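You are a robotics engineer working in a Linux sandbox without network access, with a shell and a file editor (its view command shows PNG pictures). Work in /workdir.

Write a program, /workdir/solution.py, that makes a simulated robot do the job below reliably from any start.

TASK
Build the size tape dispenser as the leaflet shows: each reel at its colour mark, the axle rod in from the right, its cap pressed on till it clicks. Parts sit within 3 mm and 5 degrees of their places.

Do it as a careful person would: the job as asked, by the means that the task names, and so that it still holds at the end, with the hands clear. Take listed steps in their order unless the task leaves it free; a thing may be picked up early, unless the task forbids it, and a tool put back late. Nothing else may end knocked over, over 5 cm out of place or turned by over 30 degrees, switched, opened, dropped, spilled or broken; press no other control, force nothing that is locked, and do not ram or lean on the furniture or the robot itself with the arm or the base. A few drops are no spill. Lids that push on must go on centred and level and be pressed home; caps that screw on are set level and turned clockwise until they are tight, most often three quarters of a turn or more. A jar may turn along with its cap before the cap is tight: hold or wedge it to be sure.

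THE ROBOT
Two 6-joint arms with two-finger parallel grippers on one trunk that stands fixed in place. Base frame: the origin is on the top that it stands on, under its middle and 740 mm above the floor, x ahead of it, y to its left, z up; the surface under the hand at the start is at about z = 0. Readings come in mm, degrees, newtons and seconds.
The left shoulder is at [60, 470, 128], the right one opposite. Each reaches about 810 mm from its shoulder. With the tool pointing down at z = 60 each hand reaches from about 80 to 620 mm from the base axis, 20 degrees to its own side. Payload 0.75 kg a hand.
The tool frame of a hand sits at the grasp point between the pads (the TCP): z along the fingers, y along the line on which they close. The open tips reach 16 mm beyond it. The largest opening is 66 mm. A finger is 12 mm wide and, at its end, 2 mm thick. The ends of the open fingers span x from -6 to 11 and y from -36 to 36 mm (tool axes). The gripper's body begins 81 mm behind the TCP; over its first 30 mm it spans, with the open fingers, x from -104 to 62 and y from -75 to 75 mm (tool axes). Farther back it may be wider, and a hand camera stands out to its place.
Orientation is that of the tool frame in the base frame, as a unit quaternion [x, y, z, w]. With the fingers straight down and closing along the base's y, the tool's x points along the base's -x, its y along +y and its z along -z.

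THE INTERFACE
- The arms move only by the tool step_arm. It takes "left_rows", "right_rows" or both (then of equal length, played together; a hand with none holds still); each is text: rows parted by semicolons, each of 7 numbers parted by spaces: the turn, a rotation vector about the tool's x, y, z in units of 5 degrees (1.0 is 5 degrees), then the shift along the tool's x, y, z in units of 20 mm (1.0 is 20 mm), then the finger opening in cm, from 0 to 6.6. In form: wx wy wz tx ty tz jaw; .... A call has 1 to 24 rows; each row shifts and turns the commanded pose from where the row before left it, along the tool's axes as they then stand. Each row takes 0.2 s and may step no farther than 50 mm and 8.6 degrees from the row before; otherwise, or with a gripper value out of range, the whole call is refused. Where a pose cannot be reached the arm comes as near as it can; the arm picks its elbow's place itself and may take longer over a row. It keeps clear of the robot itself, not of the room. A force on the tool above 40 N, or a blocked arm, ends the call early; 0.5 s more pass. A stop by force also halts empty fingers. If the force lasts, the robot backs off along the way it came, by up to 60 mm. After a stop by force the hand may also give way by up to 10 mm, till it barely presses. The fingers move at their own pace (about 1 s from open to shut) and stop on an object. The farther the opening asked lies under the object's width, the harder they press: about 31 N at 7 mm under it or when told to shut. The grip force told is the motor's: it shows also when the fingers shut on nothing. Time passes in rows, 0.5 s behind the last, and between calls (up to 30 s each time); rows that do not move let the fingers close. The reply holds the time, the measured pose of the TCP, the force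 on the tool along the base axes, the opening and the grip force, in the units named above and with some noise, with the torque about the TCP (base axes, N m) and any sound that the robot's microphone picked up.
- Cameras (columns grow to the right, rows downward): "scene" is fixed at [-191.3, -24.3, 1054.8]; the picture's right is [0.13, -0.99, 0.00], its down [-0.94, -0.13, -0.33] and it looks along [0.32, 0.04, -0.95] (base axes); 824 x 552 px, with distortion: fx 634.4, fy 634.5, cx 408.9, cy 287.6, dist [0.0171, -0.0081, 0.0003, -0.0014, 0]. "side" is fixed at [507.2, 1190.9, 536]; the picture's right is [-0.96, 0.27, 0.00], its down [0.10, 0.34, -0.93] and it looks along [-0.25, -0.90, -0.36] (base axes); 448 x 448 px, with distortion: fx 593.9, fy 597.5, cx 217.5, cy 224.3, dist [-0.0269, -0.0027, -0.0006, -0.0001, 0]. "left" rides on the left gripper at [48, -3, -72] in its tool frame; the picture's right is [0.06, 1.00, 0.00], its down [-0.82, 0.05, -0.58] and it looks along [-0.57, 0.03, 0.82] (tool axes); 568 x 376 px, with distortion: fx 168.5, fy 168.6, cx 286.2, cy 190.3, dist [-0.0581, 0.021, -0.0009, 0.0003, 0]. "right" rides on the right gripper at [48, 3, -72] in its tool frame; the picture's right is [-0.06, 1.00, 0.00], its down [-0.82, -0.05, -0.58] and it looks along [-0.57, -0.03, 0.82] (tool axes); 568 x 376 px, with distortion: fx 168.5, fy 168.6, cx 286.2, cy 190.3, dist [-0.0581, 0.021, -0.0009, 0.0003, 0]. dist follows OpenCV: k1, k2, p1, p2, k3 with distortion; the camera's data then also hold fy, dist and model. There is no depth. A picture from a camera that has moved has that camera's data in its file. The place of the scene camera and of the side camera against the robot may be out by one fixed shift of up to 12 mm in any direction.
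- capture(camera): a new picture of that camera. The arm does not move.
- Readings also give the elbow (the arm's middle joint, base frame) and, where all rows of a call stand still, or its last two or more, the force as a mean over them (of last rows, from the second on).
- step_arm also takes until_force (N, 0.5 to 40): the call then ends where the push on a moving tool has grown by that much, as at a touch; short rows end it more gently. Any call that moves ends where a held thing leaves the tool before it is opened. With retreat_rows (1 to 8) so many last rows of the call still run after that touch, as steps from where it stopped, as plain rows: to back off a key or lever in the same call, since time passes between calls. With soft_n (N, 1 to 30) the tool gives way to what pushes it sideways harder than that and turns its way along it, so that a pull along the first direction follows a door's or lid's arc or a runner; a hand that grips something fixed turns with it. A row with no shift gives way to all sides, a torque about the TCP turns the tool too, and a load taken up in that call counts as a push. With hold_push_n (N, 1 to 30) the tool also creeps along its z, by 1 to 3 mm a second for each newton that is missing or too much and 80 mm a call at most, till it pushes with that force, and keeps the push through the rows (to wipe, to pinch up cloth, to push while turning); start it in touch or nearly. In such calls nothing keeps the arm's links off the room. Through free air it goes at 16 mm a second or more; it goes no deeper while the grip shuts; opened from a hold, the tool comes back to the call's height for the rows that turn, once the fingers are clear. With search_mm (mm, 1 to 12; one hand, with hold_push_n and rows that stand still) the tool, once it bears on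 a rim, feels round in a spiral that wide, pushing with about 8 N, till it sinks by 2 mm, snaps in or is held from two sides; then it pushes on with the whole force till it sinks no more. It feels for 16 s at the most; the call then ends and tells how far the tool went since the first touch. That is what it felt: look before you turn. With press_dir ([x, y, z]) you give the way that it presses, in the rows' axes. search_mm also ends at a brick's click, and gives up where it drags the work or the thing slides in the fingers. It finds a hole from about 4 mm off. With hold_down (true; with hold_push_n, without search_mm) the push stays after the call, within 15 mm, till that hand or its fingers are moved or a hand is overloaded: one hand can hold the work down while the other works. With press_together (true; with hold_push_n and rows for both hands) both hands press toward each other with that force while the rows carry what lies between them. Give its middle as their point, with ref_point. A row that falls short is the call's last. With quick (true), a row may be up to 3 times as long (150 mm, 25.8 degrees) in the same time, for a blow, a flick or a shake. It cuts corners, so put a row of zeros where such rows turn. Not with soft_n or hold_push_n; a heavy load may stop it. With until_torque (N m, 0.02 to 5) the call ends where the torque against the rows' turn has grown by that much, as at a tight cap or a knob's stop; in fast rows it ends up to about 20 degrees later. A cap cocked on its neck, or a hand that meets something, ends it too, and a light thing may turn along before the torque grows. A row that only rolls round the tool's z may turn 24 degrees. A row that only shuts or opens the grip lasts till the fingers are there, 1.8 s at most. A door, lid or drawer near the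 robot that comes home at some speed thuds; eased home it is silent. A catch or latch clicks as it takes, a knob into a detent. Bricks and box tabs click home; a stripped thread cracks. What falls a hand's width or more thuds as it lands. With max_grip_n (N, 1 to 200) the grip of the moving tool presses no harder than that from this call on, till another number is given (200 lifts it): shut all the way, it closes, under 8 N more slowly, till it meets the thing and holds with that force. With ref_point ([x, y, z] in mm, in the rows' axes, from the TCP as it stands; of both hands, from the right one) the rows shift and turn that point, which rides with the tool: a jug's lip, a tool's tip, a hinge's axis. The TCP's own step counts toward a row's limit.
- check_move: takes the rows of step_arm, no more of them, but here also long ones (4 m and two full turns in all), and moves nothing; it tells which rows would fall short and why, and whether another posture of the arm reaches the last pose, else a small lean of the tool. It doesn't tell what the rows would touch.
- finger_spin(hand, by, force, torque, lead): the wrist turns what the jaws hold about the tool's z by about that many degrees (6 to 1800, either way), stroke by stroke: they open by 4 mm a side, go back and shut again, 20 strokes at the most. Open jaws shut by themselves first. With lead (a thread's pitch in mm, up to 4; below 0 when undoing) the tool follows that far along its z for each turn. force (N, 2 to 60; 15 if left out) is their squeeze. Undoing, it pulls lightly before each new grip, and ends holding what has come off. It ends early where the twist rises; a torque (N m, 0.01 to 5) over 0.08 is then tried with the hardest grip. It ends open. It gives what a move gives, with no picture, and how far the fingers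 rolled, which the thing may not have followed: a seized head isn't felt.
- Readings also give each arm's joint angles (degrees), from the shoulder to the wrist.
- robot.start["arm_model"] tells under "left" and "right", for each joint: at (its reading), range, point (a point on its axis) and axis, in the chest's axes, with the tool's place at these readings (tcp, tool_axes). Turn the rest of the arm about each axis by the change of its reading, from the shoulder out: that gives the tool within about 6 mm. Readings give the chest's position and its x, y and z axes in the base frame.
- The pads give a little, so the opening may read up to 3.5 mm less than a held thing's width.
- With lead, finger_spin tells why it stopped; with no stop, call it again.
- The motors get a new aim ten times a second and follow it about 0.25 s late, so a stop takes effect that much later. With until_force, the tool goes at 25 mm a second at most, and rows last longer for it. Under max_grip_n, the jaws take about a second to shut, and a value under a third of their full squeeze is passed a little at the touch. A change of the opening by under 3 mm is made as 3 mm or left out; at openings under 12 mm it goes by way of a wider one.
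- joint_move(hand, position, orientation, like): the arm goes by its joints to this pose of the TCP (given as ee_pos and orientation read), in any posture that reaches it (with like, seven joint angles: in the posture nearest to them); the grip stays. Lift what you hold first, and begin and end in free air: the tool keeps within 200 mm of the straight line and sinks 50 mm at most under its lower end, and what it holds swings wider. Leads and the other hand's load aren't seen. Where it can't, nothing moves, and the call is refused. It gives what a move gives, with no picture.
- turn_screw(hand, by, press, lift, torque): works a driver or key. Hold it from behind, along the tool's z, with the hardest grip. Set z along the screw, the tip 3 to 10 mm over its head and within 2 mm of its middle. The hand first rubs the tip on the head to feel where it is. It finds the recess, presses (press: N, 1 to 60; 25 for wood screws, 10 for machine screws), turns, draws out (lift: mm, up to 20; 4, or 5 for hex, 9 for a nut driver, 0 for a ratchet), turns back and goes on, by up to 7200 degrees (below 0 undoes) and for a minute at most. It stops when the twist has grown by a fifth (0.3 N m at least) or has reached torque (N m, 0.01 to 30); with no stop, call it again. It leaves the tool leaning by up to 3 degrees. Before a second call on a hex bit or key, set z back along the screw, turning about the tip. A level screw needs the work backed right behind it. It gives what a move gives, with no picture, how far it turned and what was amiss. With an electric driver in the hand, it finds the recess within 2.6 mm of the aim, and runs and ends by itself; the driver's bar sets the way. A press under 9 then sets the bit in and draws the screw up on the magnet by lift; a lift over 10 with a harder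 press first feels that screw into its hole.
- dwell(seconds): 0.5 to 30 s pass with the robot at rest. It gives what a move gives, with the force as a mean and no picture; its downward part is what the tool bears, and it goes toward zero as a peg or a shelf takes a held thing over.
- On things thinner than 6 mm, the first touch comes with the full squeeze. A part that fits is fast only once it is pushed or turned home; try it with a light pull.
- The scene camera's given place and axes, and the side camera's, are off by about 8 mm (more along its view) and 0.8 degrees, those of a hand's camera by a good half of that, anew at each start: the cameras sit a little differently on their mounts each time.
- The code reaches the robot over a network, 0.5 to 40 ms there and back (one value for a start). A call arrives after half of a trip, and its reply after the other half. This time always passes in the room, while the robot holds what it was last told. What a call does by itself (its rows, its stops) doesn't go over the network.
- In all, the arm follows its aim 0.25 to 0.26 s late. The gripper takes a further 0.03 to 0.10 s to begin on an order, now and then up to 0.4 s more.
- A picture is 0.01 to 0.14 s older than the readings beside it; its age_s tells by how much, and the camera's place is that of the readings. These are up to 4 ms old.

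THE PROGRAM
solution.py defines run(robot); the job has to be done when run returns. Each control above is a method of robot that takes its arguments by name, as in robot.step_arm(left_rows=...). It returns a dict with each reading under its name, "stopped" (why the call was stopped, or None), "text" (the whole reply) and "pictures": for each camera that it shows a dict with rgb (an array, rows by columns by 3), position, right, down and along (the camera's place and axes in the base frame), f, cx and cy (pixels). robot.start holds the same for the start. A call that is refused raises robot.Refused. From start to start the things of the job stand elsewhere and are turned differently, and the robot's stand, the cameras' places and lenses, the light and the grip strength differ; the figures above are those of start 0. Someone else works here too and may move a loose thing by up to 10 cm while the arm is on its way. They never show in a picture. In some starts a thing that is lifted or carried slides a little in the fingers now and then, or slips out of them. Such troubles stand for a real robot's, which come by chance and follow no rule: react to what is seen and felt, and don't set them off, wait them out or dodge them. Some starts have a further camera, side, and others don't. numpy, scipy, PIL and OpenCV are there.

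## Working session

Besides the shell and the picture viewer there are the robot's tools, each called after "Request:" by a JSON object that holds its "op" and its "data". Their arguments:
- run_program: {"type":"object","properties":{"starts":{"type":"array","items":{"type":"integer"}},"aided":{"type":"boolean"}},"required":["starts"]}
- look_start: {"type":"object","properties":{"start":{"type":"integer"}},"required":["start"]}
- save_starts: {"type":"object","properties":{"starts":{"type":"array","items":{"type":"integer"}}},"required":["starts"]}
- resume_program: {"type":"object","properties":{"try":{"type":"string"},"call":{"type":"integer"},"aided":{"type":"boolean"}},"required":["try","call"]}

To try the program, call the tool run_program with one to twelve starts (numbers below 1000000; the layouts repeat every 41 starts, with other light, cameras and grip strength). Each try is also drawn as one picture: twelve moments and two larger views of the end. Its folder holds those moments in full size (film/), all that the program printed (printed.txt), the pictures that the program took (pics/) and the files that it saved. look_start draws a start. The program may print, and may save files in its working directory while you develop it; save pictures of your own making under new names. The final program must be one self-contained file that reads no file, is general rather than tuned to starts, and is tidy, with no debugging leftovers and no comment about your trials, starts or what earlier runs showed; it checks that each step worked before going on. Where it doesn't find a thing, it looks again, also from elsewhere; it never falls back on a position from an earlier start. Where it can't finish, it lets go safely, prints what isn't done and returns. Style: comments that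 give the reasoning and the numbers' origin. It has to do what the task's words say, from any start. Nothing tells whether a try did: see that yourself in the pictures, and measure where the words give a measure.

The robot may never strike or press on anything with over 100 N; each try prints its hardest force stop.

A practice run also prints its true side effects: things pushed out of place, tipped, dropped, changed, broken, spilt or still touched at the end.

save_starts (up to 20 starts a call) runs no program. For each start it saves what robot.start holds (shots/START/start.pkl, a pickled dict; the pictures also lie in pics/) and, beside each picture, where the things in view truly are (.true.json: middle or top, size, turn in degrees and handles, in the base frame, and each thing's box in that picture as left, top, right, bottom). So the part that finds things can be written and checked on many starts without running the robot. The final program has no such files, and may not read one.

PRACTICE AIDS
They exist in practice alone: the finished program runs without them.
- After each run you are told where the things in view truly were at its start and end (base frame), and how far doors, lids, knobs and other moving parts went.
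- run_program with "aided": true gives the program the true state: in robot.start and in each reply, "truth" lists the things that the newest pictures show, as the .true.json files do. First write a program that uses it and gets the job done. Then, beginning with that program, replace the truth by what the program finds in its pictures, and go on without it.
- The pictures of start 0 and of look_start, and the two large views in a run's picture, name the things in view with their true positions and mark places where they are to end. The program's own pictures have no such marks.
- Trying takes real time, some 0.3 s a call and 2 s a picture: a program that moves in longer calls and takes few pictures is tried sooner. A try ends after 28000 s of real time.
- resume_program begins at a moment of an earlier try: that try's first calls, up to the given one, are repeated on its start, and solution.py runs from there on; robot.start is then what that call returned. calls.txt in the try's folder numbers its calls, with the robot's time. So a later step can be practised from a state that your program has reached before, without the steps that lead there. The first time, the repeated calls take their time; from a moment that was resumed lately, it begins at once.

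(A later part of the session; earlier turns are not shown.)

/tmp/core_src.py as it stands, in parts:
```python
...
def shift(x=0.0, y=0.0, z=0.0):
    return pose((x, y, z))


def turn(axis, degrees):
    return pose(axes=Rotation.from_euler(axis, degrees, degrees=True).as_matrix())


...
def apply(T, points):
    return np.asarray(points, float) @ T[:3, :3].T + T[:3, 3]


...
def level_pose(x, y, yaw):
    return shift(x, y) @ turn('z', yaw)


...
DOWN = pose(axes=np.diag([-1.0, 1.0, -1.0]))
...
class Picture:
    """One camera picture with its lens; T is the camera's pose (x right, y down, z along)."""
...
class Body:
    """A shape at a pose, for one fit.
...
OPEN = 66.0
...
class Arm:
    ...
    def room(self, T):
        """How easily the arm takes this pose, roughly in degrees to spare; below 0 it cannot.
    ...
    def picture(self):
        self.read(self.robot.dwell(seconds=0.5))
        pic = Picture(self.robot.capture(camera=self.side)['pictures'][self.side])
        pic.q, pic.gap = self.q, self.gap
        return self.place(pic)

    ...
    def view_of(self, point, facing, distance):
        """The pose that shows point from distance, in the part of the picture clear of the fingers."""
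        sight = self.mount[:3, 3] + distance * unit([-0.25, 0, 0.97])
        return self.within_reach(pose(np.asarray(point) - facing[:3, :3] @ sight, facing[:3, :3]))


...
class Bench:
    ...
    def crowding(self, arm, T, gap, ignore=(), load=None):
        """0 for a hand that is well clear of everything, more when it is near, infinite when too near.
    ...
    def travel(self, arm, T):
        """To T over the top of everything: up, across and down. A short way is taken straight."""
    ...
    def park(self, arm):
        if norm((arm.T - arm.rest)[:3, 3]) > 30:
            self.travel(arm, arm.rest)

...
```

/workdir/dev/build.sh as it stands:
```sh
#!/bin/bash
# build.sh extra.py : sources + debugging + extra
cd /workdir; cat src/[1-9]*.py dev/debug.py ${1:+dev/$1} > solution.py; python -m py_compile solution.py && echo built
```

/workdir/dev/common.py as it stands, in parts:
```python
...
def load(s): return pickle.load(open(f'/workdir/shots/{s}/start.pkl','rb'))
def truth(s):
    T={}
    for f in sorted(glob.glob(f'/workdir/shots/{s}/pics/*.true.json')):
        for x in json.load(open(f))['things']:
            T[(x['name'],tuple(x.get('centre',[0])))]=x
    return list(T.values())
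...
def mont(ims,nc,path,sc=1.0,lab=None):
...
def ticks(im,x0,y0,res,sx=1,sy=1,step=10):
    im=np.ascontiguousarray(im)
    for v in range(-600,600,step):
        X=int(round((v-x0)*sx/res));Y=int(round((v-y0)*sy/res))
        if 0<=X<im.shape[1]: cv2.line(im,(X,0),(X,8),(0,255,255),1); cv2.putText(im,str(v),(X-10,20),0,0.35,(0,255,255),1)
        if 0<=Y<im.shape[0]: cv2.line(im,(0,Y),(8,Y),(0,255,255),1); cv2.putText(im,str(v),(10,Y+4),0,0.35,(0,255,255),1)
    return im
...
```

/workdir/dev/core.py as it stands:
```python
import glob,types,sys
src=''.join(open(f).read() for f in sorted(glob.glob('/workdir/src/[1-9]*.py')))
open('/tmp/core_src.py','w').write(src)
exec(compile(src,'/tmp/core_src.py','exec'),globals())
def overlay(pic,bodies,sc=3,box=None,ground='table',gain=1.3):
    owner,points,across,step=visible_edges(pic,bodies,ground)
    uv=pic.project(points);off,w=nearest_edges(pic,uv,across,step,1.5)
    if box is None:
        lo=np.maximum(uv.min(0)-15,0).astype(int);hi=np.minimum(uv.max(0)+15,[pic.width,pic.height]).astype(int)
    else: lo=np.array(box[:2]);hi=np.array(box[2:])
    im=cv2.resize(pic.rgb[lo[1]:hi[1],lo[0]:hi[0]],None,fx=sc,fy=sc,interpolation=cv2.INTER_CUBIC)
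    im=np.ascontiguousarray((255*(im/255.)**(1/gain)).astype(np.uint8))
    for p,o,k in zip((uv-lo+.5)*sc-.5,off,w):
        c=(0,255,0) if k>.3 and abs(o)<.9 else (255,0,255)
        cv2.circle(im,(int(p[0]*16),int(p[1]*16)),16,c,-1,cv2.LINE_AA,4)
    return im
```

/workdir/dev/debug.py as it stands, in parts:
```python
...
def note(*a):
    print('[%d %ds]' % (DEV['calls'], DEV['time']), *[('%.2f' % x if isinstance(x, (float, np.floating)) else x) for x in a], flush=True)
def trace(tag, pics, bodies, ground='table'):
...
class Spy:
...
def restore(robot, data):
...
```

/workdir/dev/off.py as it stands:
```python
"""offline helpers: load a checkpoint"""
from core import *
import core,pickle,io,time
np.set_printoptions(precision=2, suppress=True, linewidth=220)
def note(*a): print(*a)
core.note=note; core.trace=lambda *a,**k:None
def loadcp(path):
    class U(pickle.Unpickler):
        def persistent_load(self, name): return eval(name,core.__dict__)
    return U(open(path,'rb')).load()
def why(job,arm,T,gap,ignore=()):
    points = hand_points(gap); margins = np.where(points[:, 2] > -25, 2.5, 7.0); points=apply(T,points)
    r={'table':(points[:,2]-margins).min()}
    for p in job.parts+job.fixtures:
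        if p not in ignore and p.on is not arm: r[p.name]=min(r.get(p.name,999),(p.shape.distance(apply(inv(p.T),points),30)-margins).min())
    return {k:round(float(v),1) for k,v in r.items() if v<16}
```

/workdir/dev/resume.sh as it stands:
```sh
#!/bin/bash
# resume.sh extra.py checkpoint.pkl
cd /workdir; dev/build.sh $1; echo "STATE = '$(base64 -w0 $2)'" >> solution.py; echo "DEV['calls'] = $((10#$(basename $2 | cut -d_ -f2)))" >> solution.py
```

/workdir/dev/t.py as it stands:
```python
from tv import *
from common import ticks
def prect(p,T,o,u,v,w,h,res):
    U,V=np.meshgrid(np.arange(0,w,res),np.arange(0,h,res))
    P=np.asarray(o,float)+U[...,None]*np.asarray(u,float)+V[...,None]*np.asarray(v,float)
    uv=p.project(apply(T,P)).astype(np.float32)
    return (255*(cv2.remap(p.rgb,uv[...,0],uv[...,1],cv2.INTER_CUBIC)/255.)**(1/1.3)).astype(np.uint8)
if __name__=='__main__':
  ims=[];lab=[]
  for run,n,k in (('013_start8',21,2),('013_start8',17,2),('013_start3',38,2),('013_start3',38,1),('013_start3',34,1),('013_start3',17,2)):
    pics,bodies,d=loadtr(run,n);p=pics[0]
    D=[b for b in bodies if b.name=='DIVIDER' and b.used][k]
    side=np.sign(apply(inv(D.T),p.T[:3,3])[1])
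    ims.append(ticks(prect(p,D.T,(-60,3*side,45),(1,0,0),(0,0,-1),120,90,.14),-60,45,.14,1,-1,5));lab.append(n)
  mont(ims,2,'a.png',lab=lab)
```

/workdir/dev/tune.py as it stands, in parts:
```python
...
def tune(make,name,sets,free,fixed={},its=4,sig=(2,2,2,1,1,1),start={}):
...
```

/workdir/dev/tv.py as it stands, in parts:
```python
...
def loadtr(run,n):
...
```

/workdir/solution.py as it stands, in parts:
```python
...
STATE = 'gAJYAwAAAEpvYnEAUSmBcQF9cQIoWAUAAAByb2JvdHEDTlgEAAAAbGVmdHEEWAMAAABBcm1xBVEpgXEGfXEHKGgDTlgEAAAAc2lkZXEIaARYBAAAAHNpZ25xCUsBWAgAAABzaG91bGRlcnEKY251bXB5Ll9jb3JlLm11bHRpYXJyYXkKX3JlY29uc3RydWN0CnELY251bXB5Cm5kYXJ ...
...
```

View /workdir/v/a.png

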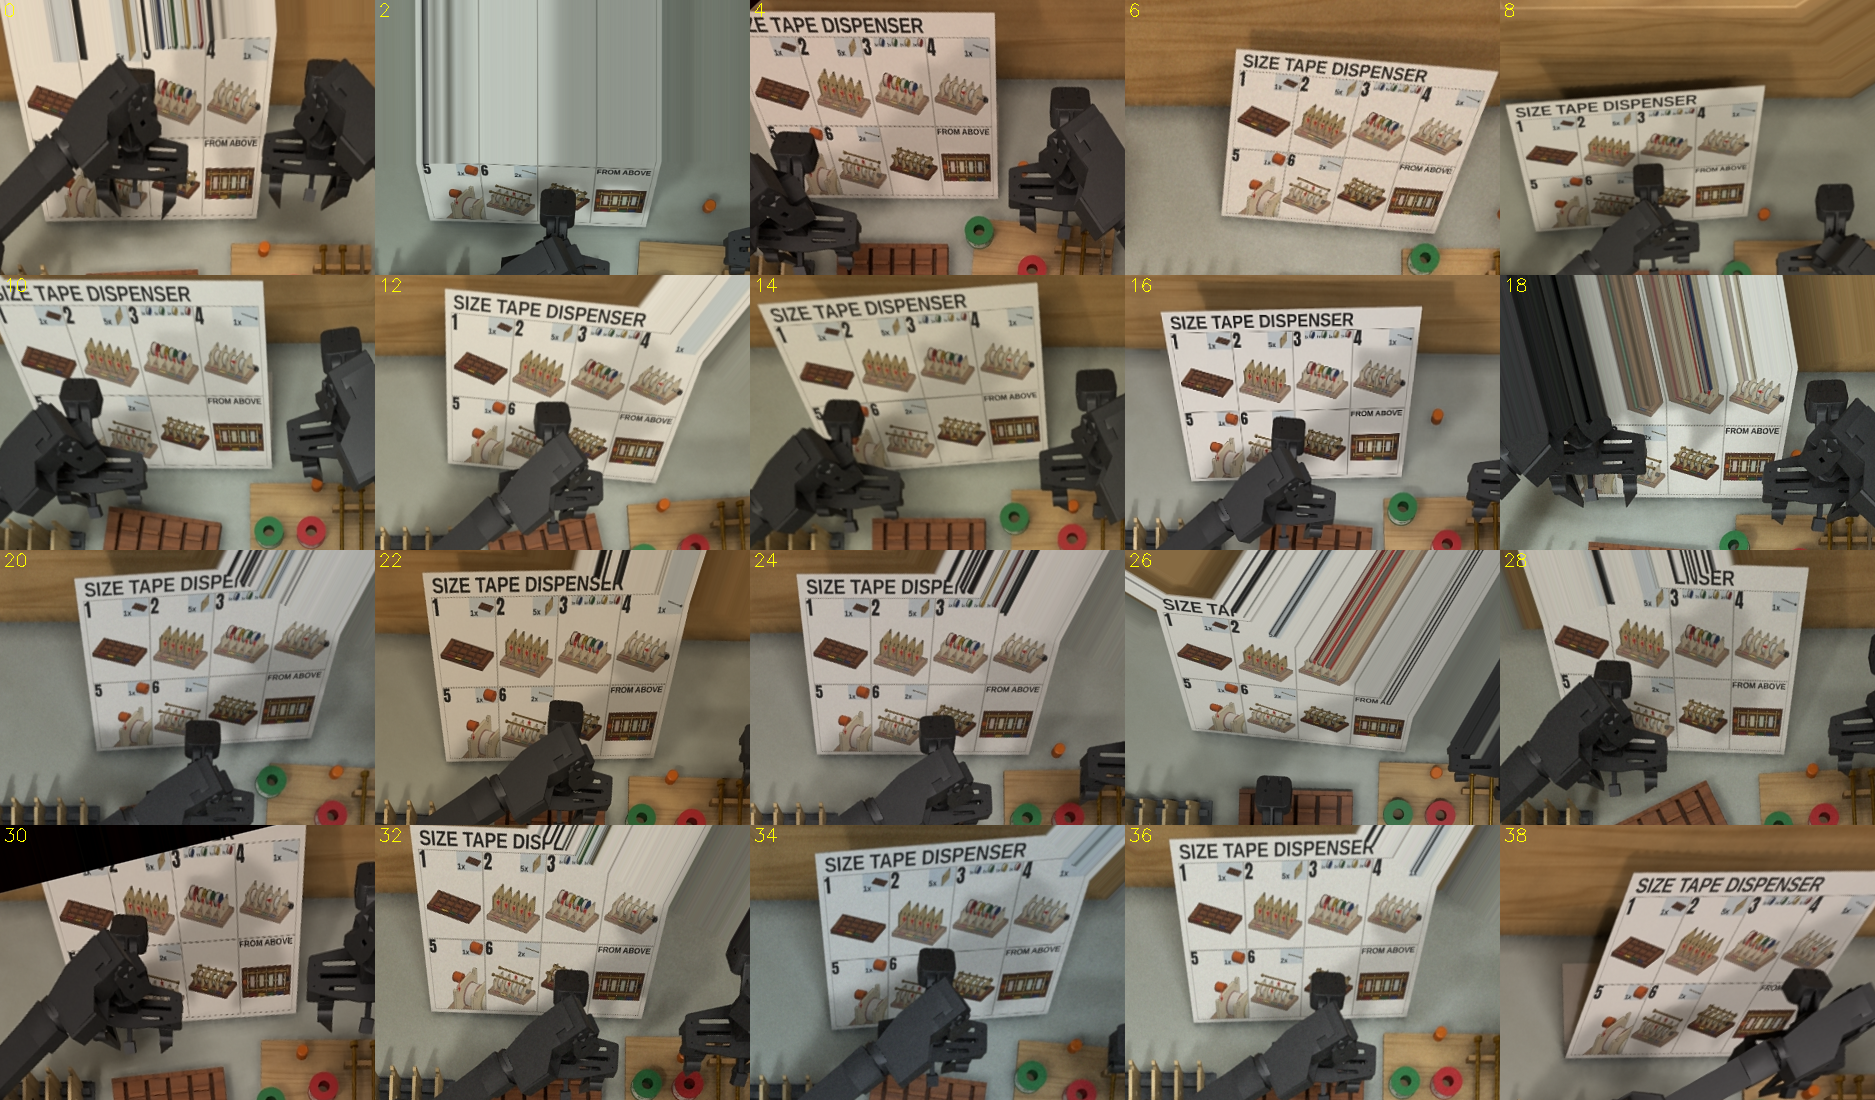

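```bash
cd /workdir/dev && cat > t2.py <<'E'
from off import *
from common import truth,load,mont,ticks
from t import prect
ims=[]
for s in (6,16,34,36,8,38):
    L=[t for t in truth(s) if 'leaflet' in t['name']]
    if not L: continue
    L=L[0];pic=Picture(load(s)['pictures']['scene'])
    T=level_pose(*L['centre'][:2],L['yaw']+90)@shift(-96.5)@turn('y',27)
    ims.append(ticks(prect(pic,T,(0,240,320),(0,-1,0),(0,0,-1),480,350,.6),240,320,.6,-1,-1,40))
mont(ims,2,'b.png')
E
python t2.py; python tv.py 018_start8 1 5 7 9 11 17 -f; head -24 ../runs/018_start8/printed.txt
```

```text
[204 271s] spot red reel [(0.74, array([ 309.5, -233. ]), 0)]
[204 271s]   #1 red reel red 131/0.69
[204 271s] sight red reel [ 309.1  -233.73   19.8 ] [-0.01 -0.    1.  ] [0.27 0.54 0.22 1.38 0.   1.56]
[209 276s] took red reel 54.90
[212 279s]   #2 red reel red 110/0.65
[212 279s] hold [-0.05 -1.25  0.38 -2.26  0.01  0.02] [0.19 0.37 0.2  0.79 0.   0.74]
[217 288s]   #3 red reel red 109/0.62
[217 288s] hold [ 0.05  0.99 -0.89  1.31 -0.01 -0.34] [0.2  0.44 0.34 0.89 0.   0.74]
[223 293s] lowered [-1.48  0.47  0.87 -0.45 -0.15 -0.71] [ 2.8 15.6  1.6]
[233 311s] spot red reel [(0.82, array([159.72,  74.25]), 0)]
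[233 311s]   #4 red reel red 233/0.77
[233 311s] sight red reel [159.68  74.87  12.35] [-0.    0.01  1.  ] [0.24 0.28 0.2  0.43 0.   0.39]
[239 317s] took red reel 54.60
[242 320s]   #5 red reel red 206/0.78
[242 320s] hold [-0.07  0.29  0.38 -0.41 -0.    0.46] [0.17 0.12 0.29 0.25 0.   0.33]
[248 330s]   #6 red reel red 208/0.60
[248 330s] hold [ 0.03 -0.29 -1.2  -0.27  0.   -0.  ] [0.16 0.14 0.3  0.25 0.   0.34]
[252 334s] lowered [ 0.27  0.6  -1.4   0.04  0.11  0.01] [-0.6 -0.7  5.7]
[257 340s]   #7 red reel red 228/0.77
[257 340s] stood [ 5.82  0.72 -0.88 -0.7  -0.    0.19]
[261 344s] took red reel 54.20
[267 349s]   #8 base+red reel BASE 171/0.74 DIVIDER 116/0.58 DIVIDER 141/0.89 DIVIDER 40/0.78 DIVIDER 0/0.00 DIVIDER 141/0.69 red 212/0.77
[267 349s] hold [-0.03  0.06 -0.82 -0.72 -0.    0.45] at [  -0.33   -2.16   68.8    -0.84    1.09 -179.62]
[274 358s]   #9 base+red reel BASE 121/0.70 DIVIDER 132/0.46 DIVIDER 138/0.87 DIVIDER 140/0.79 DIVIDER 26/0.88 DIVIDER 181/0.59 red 161/0.66
```

View /workdir/v/b.png

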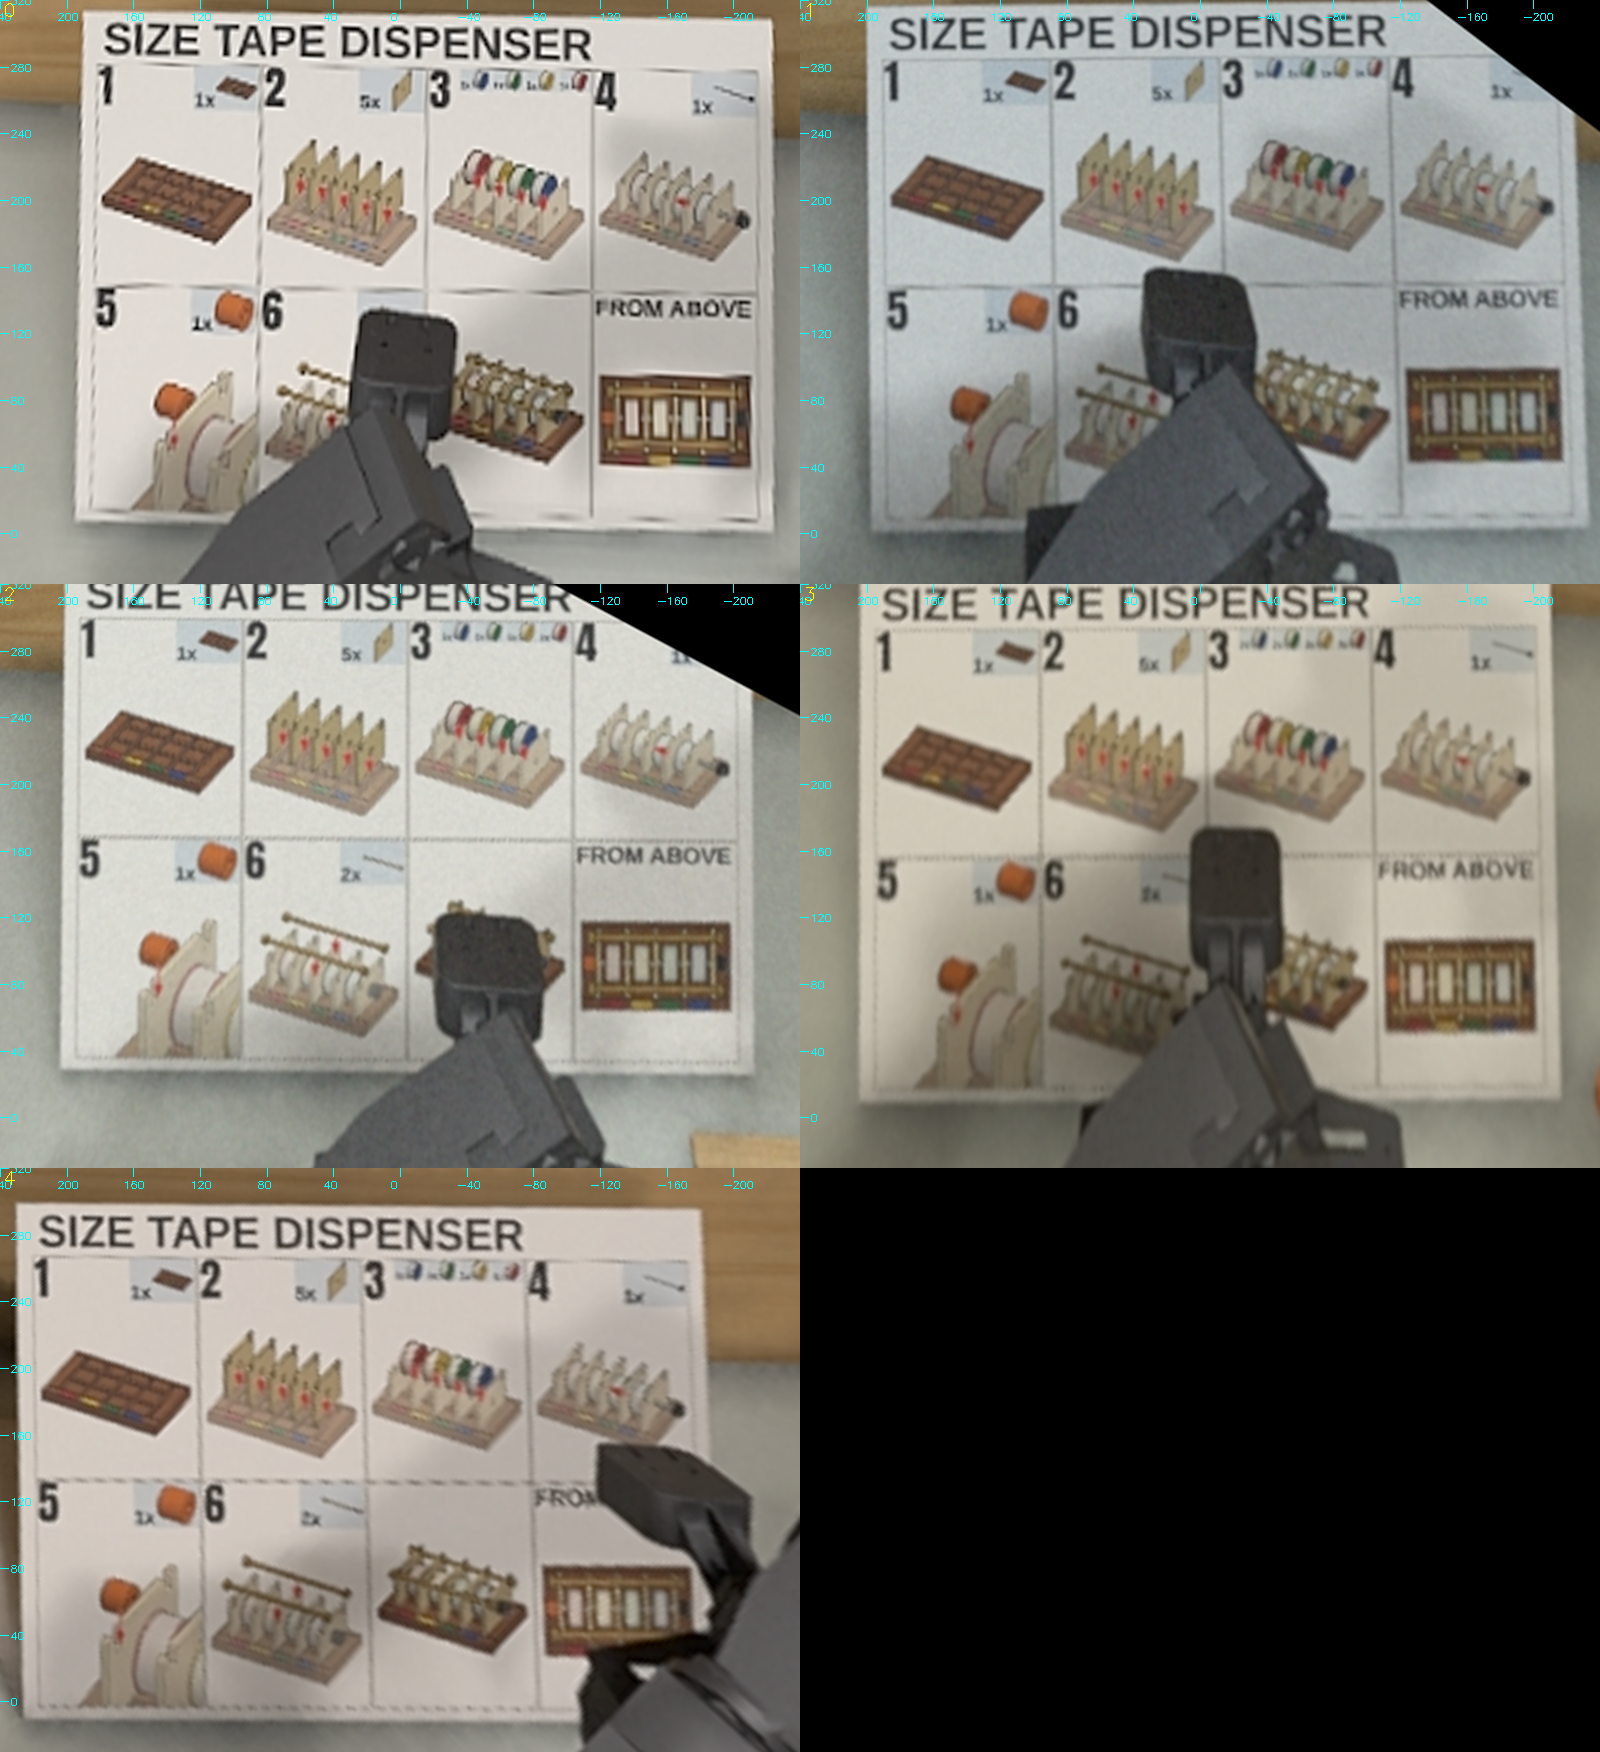

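View /workdir/v/a.png

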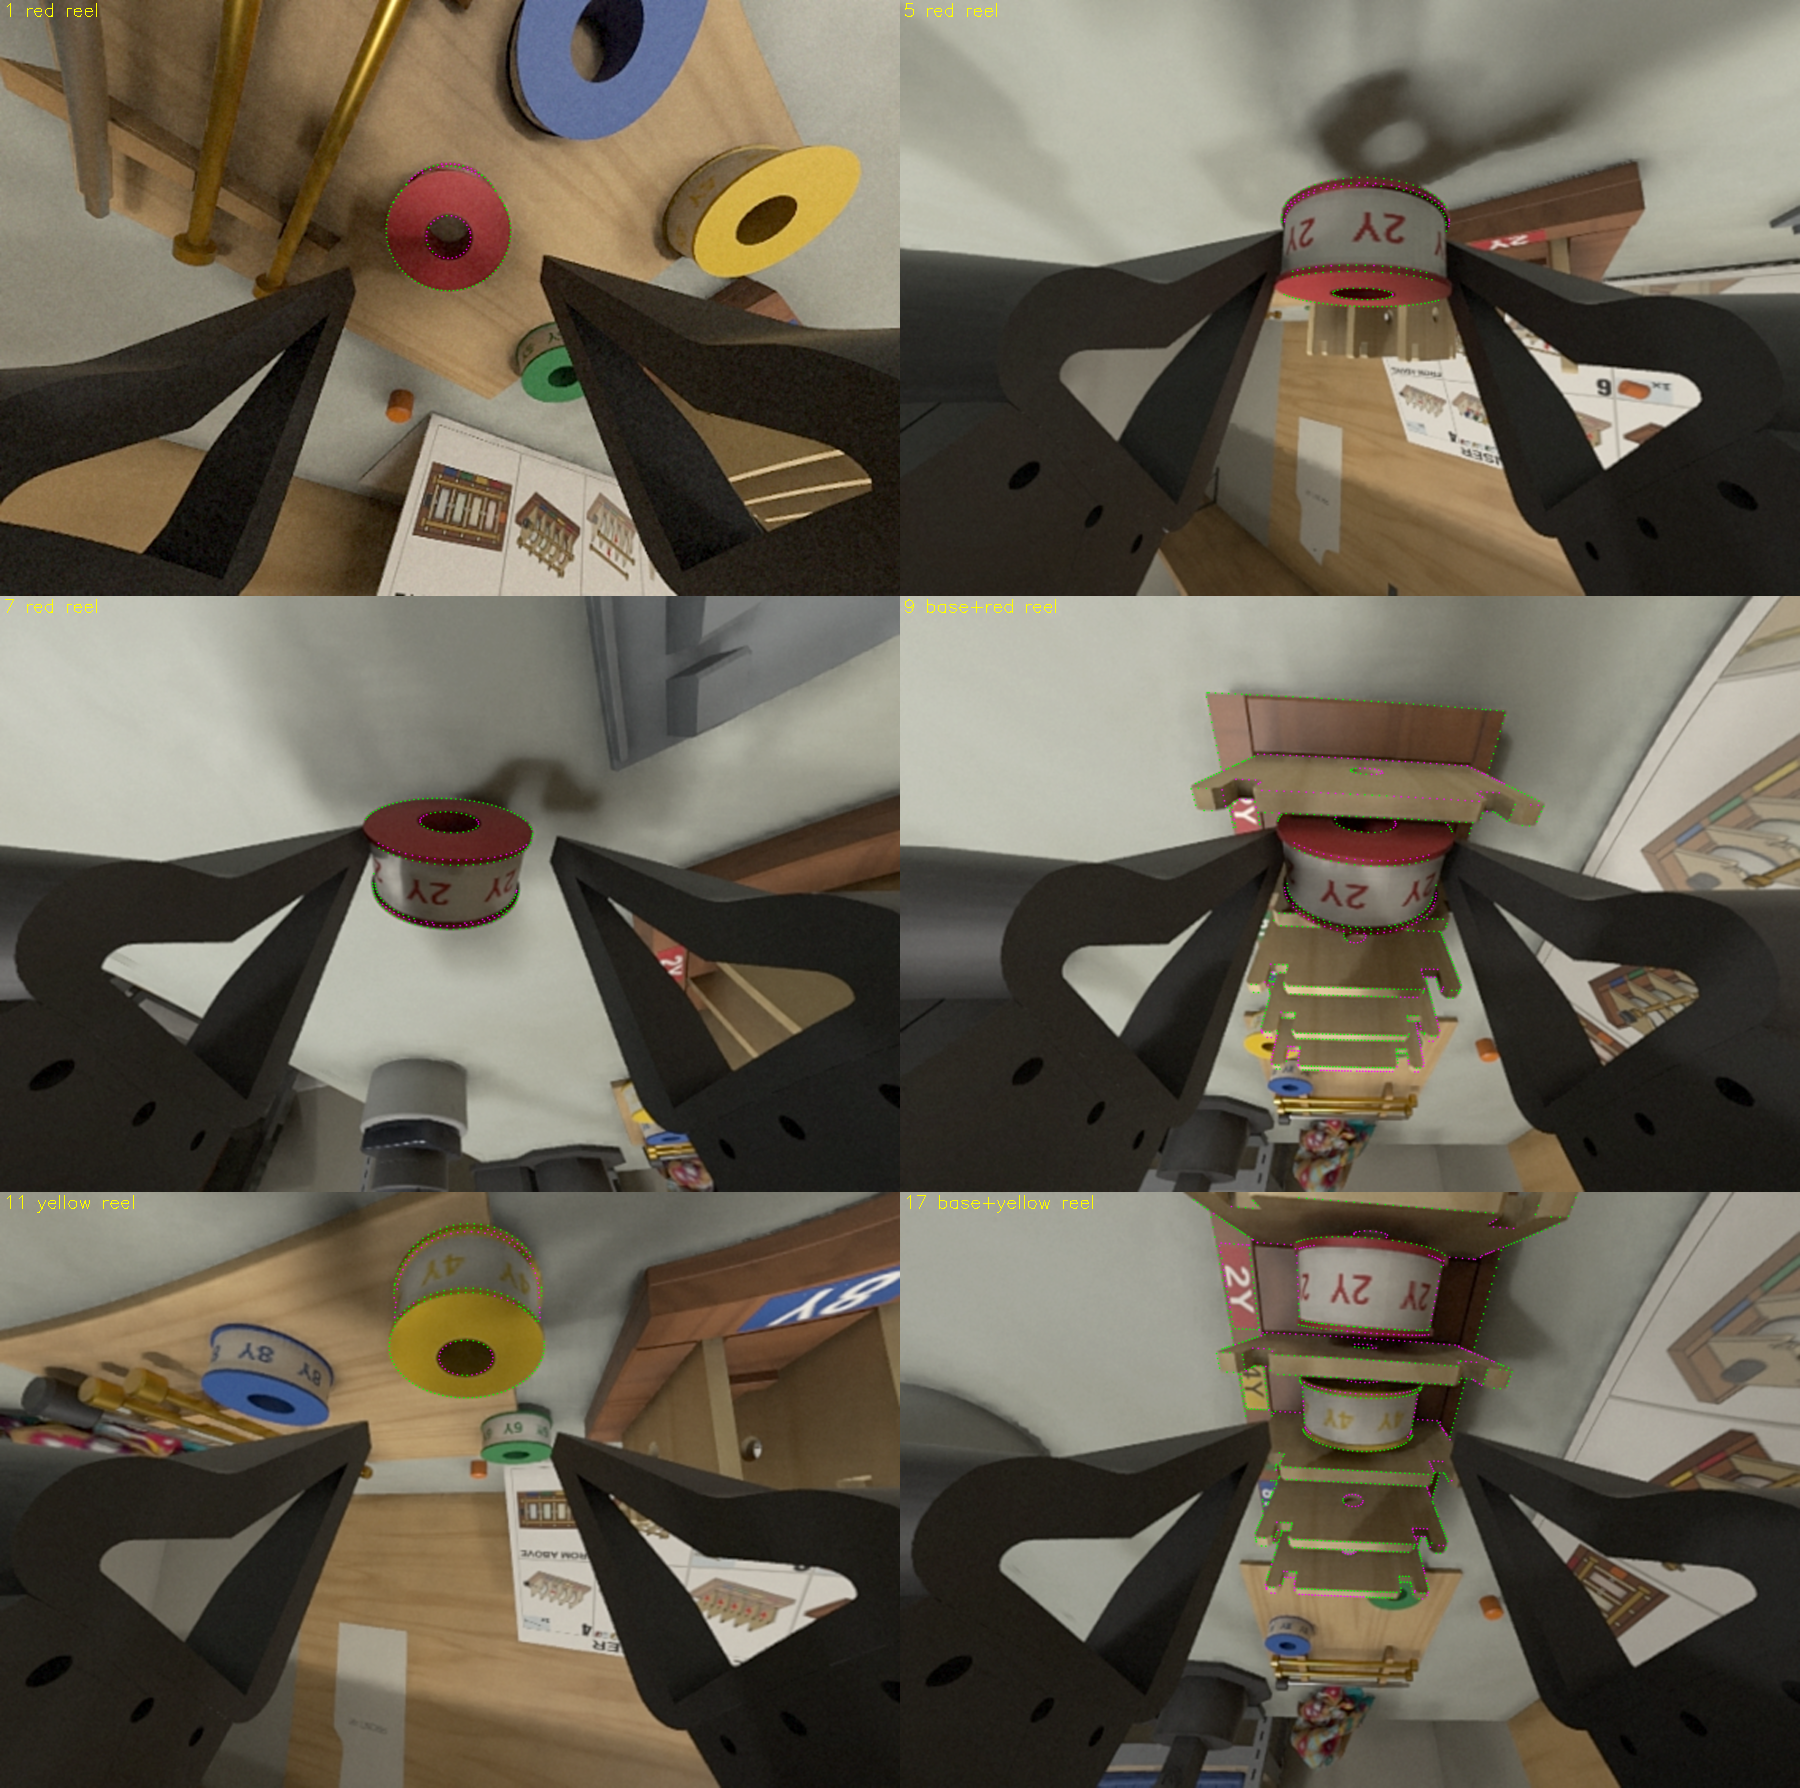

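```bash
cd /workdir/dev && cat > t2.py <<'E'
from tune import *
for c,ns in (('red',(1,2,3,4,5,6,7,8)),('yellow',(11,12,13,14,15))):
    sets=[loadtr('018_start8',n)[:2] for n in ns]
    tune(make_reel,'REELS["%s"]'%c,sets,['F','RT','RH'],dict(colour=c),its=3,sig=(2,2,2,2,0,2))
E
python t2.py; cd ..; cat > dev/exp8.py <<'E'
def run(robot):
    robot=Spy(robot)
    job=restore(robot,STATE);arm=job.right
    job.park(job.left)
    B=job.board.T
    def shot(point,facing,d,tag):
        T=arm.view_of(point,facing,d)
        if np.isinf(job.crowding(arm,T,OPEN)) or arm.room(T)<-8: return note('skip',tag,arm.room(T))
        arm.jaw=OPEN;job.travel(arm,T);pic=arm.picture()
        trace(tag,pic,[Body(p.shape,p.T) for p in job.parts])
    shot(apply(B,(0,-77,26)),DOWN,150,'top')
    shot(apply(B,(0,-77,26)),turn('z',90)@DOWN,150,'top90')
    shot(apply(B,(70,-90,26)),turn('z',90)@DOWN,115,'far')
    shot(apply(B,(-70,-90,26)),turn('z',-60)@DOWN,115,'near')
    shot(apply(B,(-70,-90,26)),turn('z',20)@DOWN,115,'near2')
    shot(apply(B,(80,-100,26)),turn('z',0)@turn('y',-20)@DOWN,120,'far2')
    shot(job.cap.T[:3,3],turn('z',30)@turn('y',-10)@DOWN,125,'cap')
    shot(apply(job.base.T,(4,-87,50)),turn('z',90)@turn('y',-15)@DOWN,140,'hole')
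    shot(apply(job.base.T,(4,-87,50)),turn('z',90)@turn('y',-35)@DOWN,130,'hole2')
E
dev/resume.sh exp8.py runs/018_start8/cp_0331_yellow.pkl; head -3 runs/018_start8/calls.txt; tail -1 runs/018_start8/calls.txt
```

```text
8 0.705 {'F': 1.8, 'RT': 26.85, 'RH': 10.71}
8 0.835 {'F': 1.94, 'RT': 26.76, 'RH': 10.84}
8 0.834 {'F': 1.95, 'RT': 26.75, 'RH': 10.85}
[0.05 0.06 0.05]
5 0.702 {'F': 1.85, 'RT': 26.73, 'RH': 10.73}
5 0.85 {'F': 1.95, 'RT': 26.63, 'RH': 10.76}
5 0.852 {'F': 1.94, 'RT': 26.61, 'RH': 10.76}
[0.04 0.06 0.08]
built
1 0.8 s step_arm
2 4.9 s step_arm
3 5.6 s step_arm
331 433.1 s capture
```

Request:
{"op": "resume_program", "data": {"try": "018_start8", "call": 331, "aided": true}}

```text
start 8: the program ran to its end; ended at 483 s after 40 calls; force stops 0; side effects: none; picture: runs/019_start8/film.png
truly, at the start (base frame, mm): tape dispenser base middle [287.0, 50.0, 14.0], turned -90.0 degrees; plywood divider middle [277.0, 414.0, 43.0], turned -90.0 degrees; plywood divider middle [277.0, 372.0, 43.0], turned -90.0 degrees; plywood divider middle [277.0, 330.0, 43.0], turned -90.0 degrees; plywood divider middle [277.0, 288.0, 43.0], turned -90.0 degrees; plywood divider middle [277.0, 246.0, 43.0], turned -90.0 degrees; size tape reel middle [309.0, -230.0, 20.0], turned -90.0 degrees; size tape reel middle [217.0, -123.0, 20.0], turned 15.0 degrees; size tape reel middle [339.0, -113.0, 20.0], turned -89.0 degrees; size tape reel middle [225.0, -230.0, 20.0], turned 30.0 degrees; axle rod middle [297.0, -365.0, 26.0], turned -90.0 degrees; guide roller middle [297.0, -289.0, 26.0], turned -90.0 degrees; guide roller middle [297.0, -327.0, 26.0], turned -90.0 degrees; end cap middle [463.0, -168.0, 10.0], turned 150.0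 degrees; tape dispenser leaflet middle [542.0, 80.0, 133.0], turned -86.0 degrees; reel board middle [297.0, -250.0, 13.0], turned -90.0 degrees
truly, at the end (base frame, mm): tape dispenser base middle [287.0, 50.0, 14.0], turned -90.0 degrees; plywood divider middle [291.0, 134.0, 48.0], turned -90.0 degrees; plywood divider middle [291.0, 92.0, 48.0], turned -90.0 degrees; plywood divider middle [291.0, 50.0, 48.0], turned -90.0 degrees; plywood divider middle [291.0, 8.0, 48.0], turned -90.0 degrees; plywood divider middle [290.0, -34.0, 48.0], turned -90.0 degrees; size tape reel middle [291.0, 114.0, 50.0], turned -1.0 degrees; size tape reel middle [291.0, 70.0, 49.0], turned 0.0 degrees; size tape reel middle [339.0, -113.0, 20.0], turned -89.0 degrees; size tape reel middle [225.0, -230.0, 20.0], turned 30.0 degrees; axle rod middle [297.0, -365.0, 26.0], turned -90.0 degrees; guide roller middle [297.0, -289.0, 26.0], turned -90.0 degrees; guide roller middle [297.0, -327.0, 26.0], turned -90.0 degrees; end cap middle [463.0, -168.0, 10.0], turned 150.0 degrees; reel board middle [297.0, -250.0, 13.0], turned -90.0 degrees; teal t-shirt middle [330.0, 634.0, 32.0], its own corners (two of the hem, then the upper outer ends) [[251.0, 630.0, 1.0], [323.0, 638.0, 1.0], [379.0, 536.0, 1.0], [275.0, 711.0, 1.0]], the middle of its top edge [414.0, 612.0, 5.0], 20% lying open
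[337 441s]   #1 top BASE 0/0.00 HOLDER 0/0.00 BOARD 0/0.00 DIVIDER 0/0.00 DIVIDER 0/0.00 DIVIDER 0/0.00 DIVIDER 0/0.00 DIVIDER 0/0.00 red 0/0.00 yel 0/0.00 gre 0/0.00 blu 0/0.00 ROD 0/0.00 CAP 0/0.00 ROLLER 0/0.00 ROLLER 0/0.00
[342 448s]   #2 top90 BASE 0/0.00 HOLDER 0/0.00 BOARD 0/0.00 DIVIDER 0/0.00 DIVIDER 0/0.00 DIVIDER 0/0.00 DIVIDER 0/0.00 DIVIDER 0/0.00 red 0/0.00 yel 0/0.00 gre 0/0.00 blu 0/0.00 ROD 0/0.00 CAP 0/0.00 ROLLER 0/0.00 ROLLER 0/0.00
[347 452s]   #3 far BASE 0/0.00 HOLDER 0/0.00 BOARD 0/0.00 DIVIDER 0/0.00 DIVIDER 0/0.00 DIVIDER 0/0.00 DIVIDER 0/0.00 DIVIDER 0/0.00 red 0/0.00 yel 0/0.00 gre 0/0.00 blu 0/0.00 ROD 0/0.00 CAP 0/0.00 ROLLER 0/0.00 ROLLER 0/0.00
[353 462s]   #4 near BASE 0/0.00 HOLDER 0/0.00 BOARD 0/0.00 DIVIDER 0/0.00 DIVIDER 0/0.00 DIVIDER 0/0.00 DIVIDER 0/0.00 DIVIDER 0/0.00 red 0/0.00 yel 0/0.00 gre 0/0.00 blu 0/0.00 ROD 0/0.00 CAP 0/0.00 ROLLER 0/0.00 ROLLER 0/0.00
[358 469s]   #5 near2 BASE 0/0.00 HOLDER 0/0.00 BOARD 0/0.00 DIVIDER 0/0.00 DIVIDER 0/0.00 DIVIDER 0/0.00 DIVIDER 0/0.00 DIVIDER 0/0.00 red 0/0.00 yel 0/0.00 gre 0/0.00 blu 0/0.00 ROD 0/0.00 CAP 0/0.00 ROLLER 0/0.00 ROLLER 0/0.00
[363 473s]   #6 far2 BASE 0/0.00 HOLDER 0/0.00 BOARD 0/0.00 DIVIDER 0/0.00 DIVIDER 0/0.00 DIVIDER 0/0.00 DIVIDER 0/0.00 DIVIDER 0/0.00 red 0/0.00 yel 0/0.00 gre 0/0.00 blu 0/0.00 ROD 0/0.00 CAP 0/0.00 ROLLER 0/0.00 ROLLER 0/0.00
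[363 473s] skip cap 37.55
[367 480s]   #7 hole BASE 0/0.00 HOLDER 0/0.00 BOARD 0/0.00 DIVIDER 0/0.00 DIVIDER 0/0.00 DIVIDER 0/0.00 DIVIDER 0/0.00 DIVIDER 0/0.00 red 0/0.00 yel 0/0.00 gre 0/0.00 blu 0/0.00 ROD 0/0.00 CAP 0/0.00 ROLLER 0/0.00 ROLLER 0/0.00
[371 483s]   #8 hole2 BASE 0/0.00 HOLDER 0/0.00 BOARD 0/0.00 DIVIDER 0/0.00 DIVIDER 0/0.00 DIVIDER 0/0.00 DIVIDER 0/0.00 DIVIDER 0/0.00 red 0/0.00 yel 0/0.00 gre 0/0.00 blu 0/0.00 ROD 0/0.00 CAP 0/0.00 ROLLER 0/0.00 ROLLER 0/0.00
```

```bash
cd /workdir/dev && cat > t2.py <<'E'
from t import *
B=level_pose(296,-254,0)
ims=[]
for n,z in ((1,26),(2,26)):
    p=loadtr('019_start8',n)[0][0]
    ims.append(ticks(prect(p,B,(125,0,z),(0,-1,0),(-1,0,0),150,250,.3),0,125,.3,-1,-1,10))
for n in (3,4,5,6):
    p=loadtr('019_start8',n)[0][0]
    ims.append(cv2.resize((255*(p.rgb[0:208,140:420]/255.)**(1/1.3)).astype(np.uint8),None,fx=1.78,fy=2,interpolation=cv2.INTER_CUBIC))
ims=ims[:2]+[np.r_[ims[2],ims[3]],np.r_[ims[4],ims[5]]]
mont(ims,4,'a.png')
E
python t2.py
```

```text
(no output)
```

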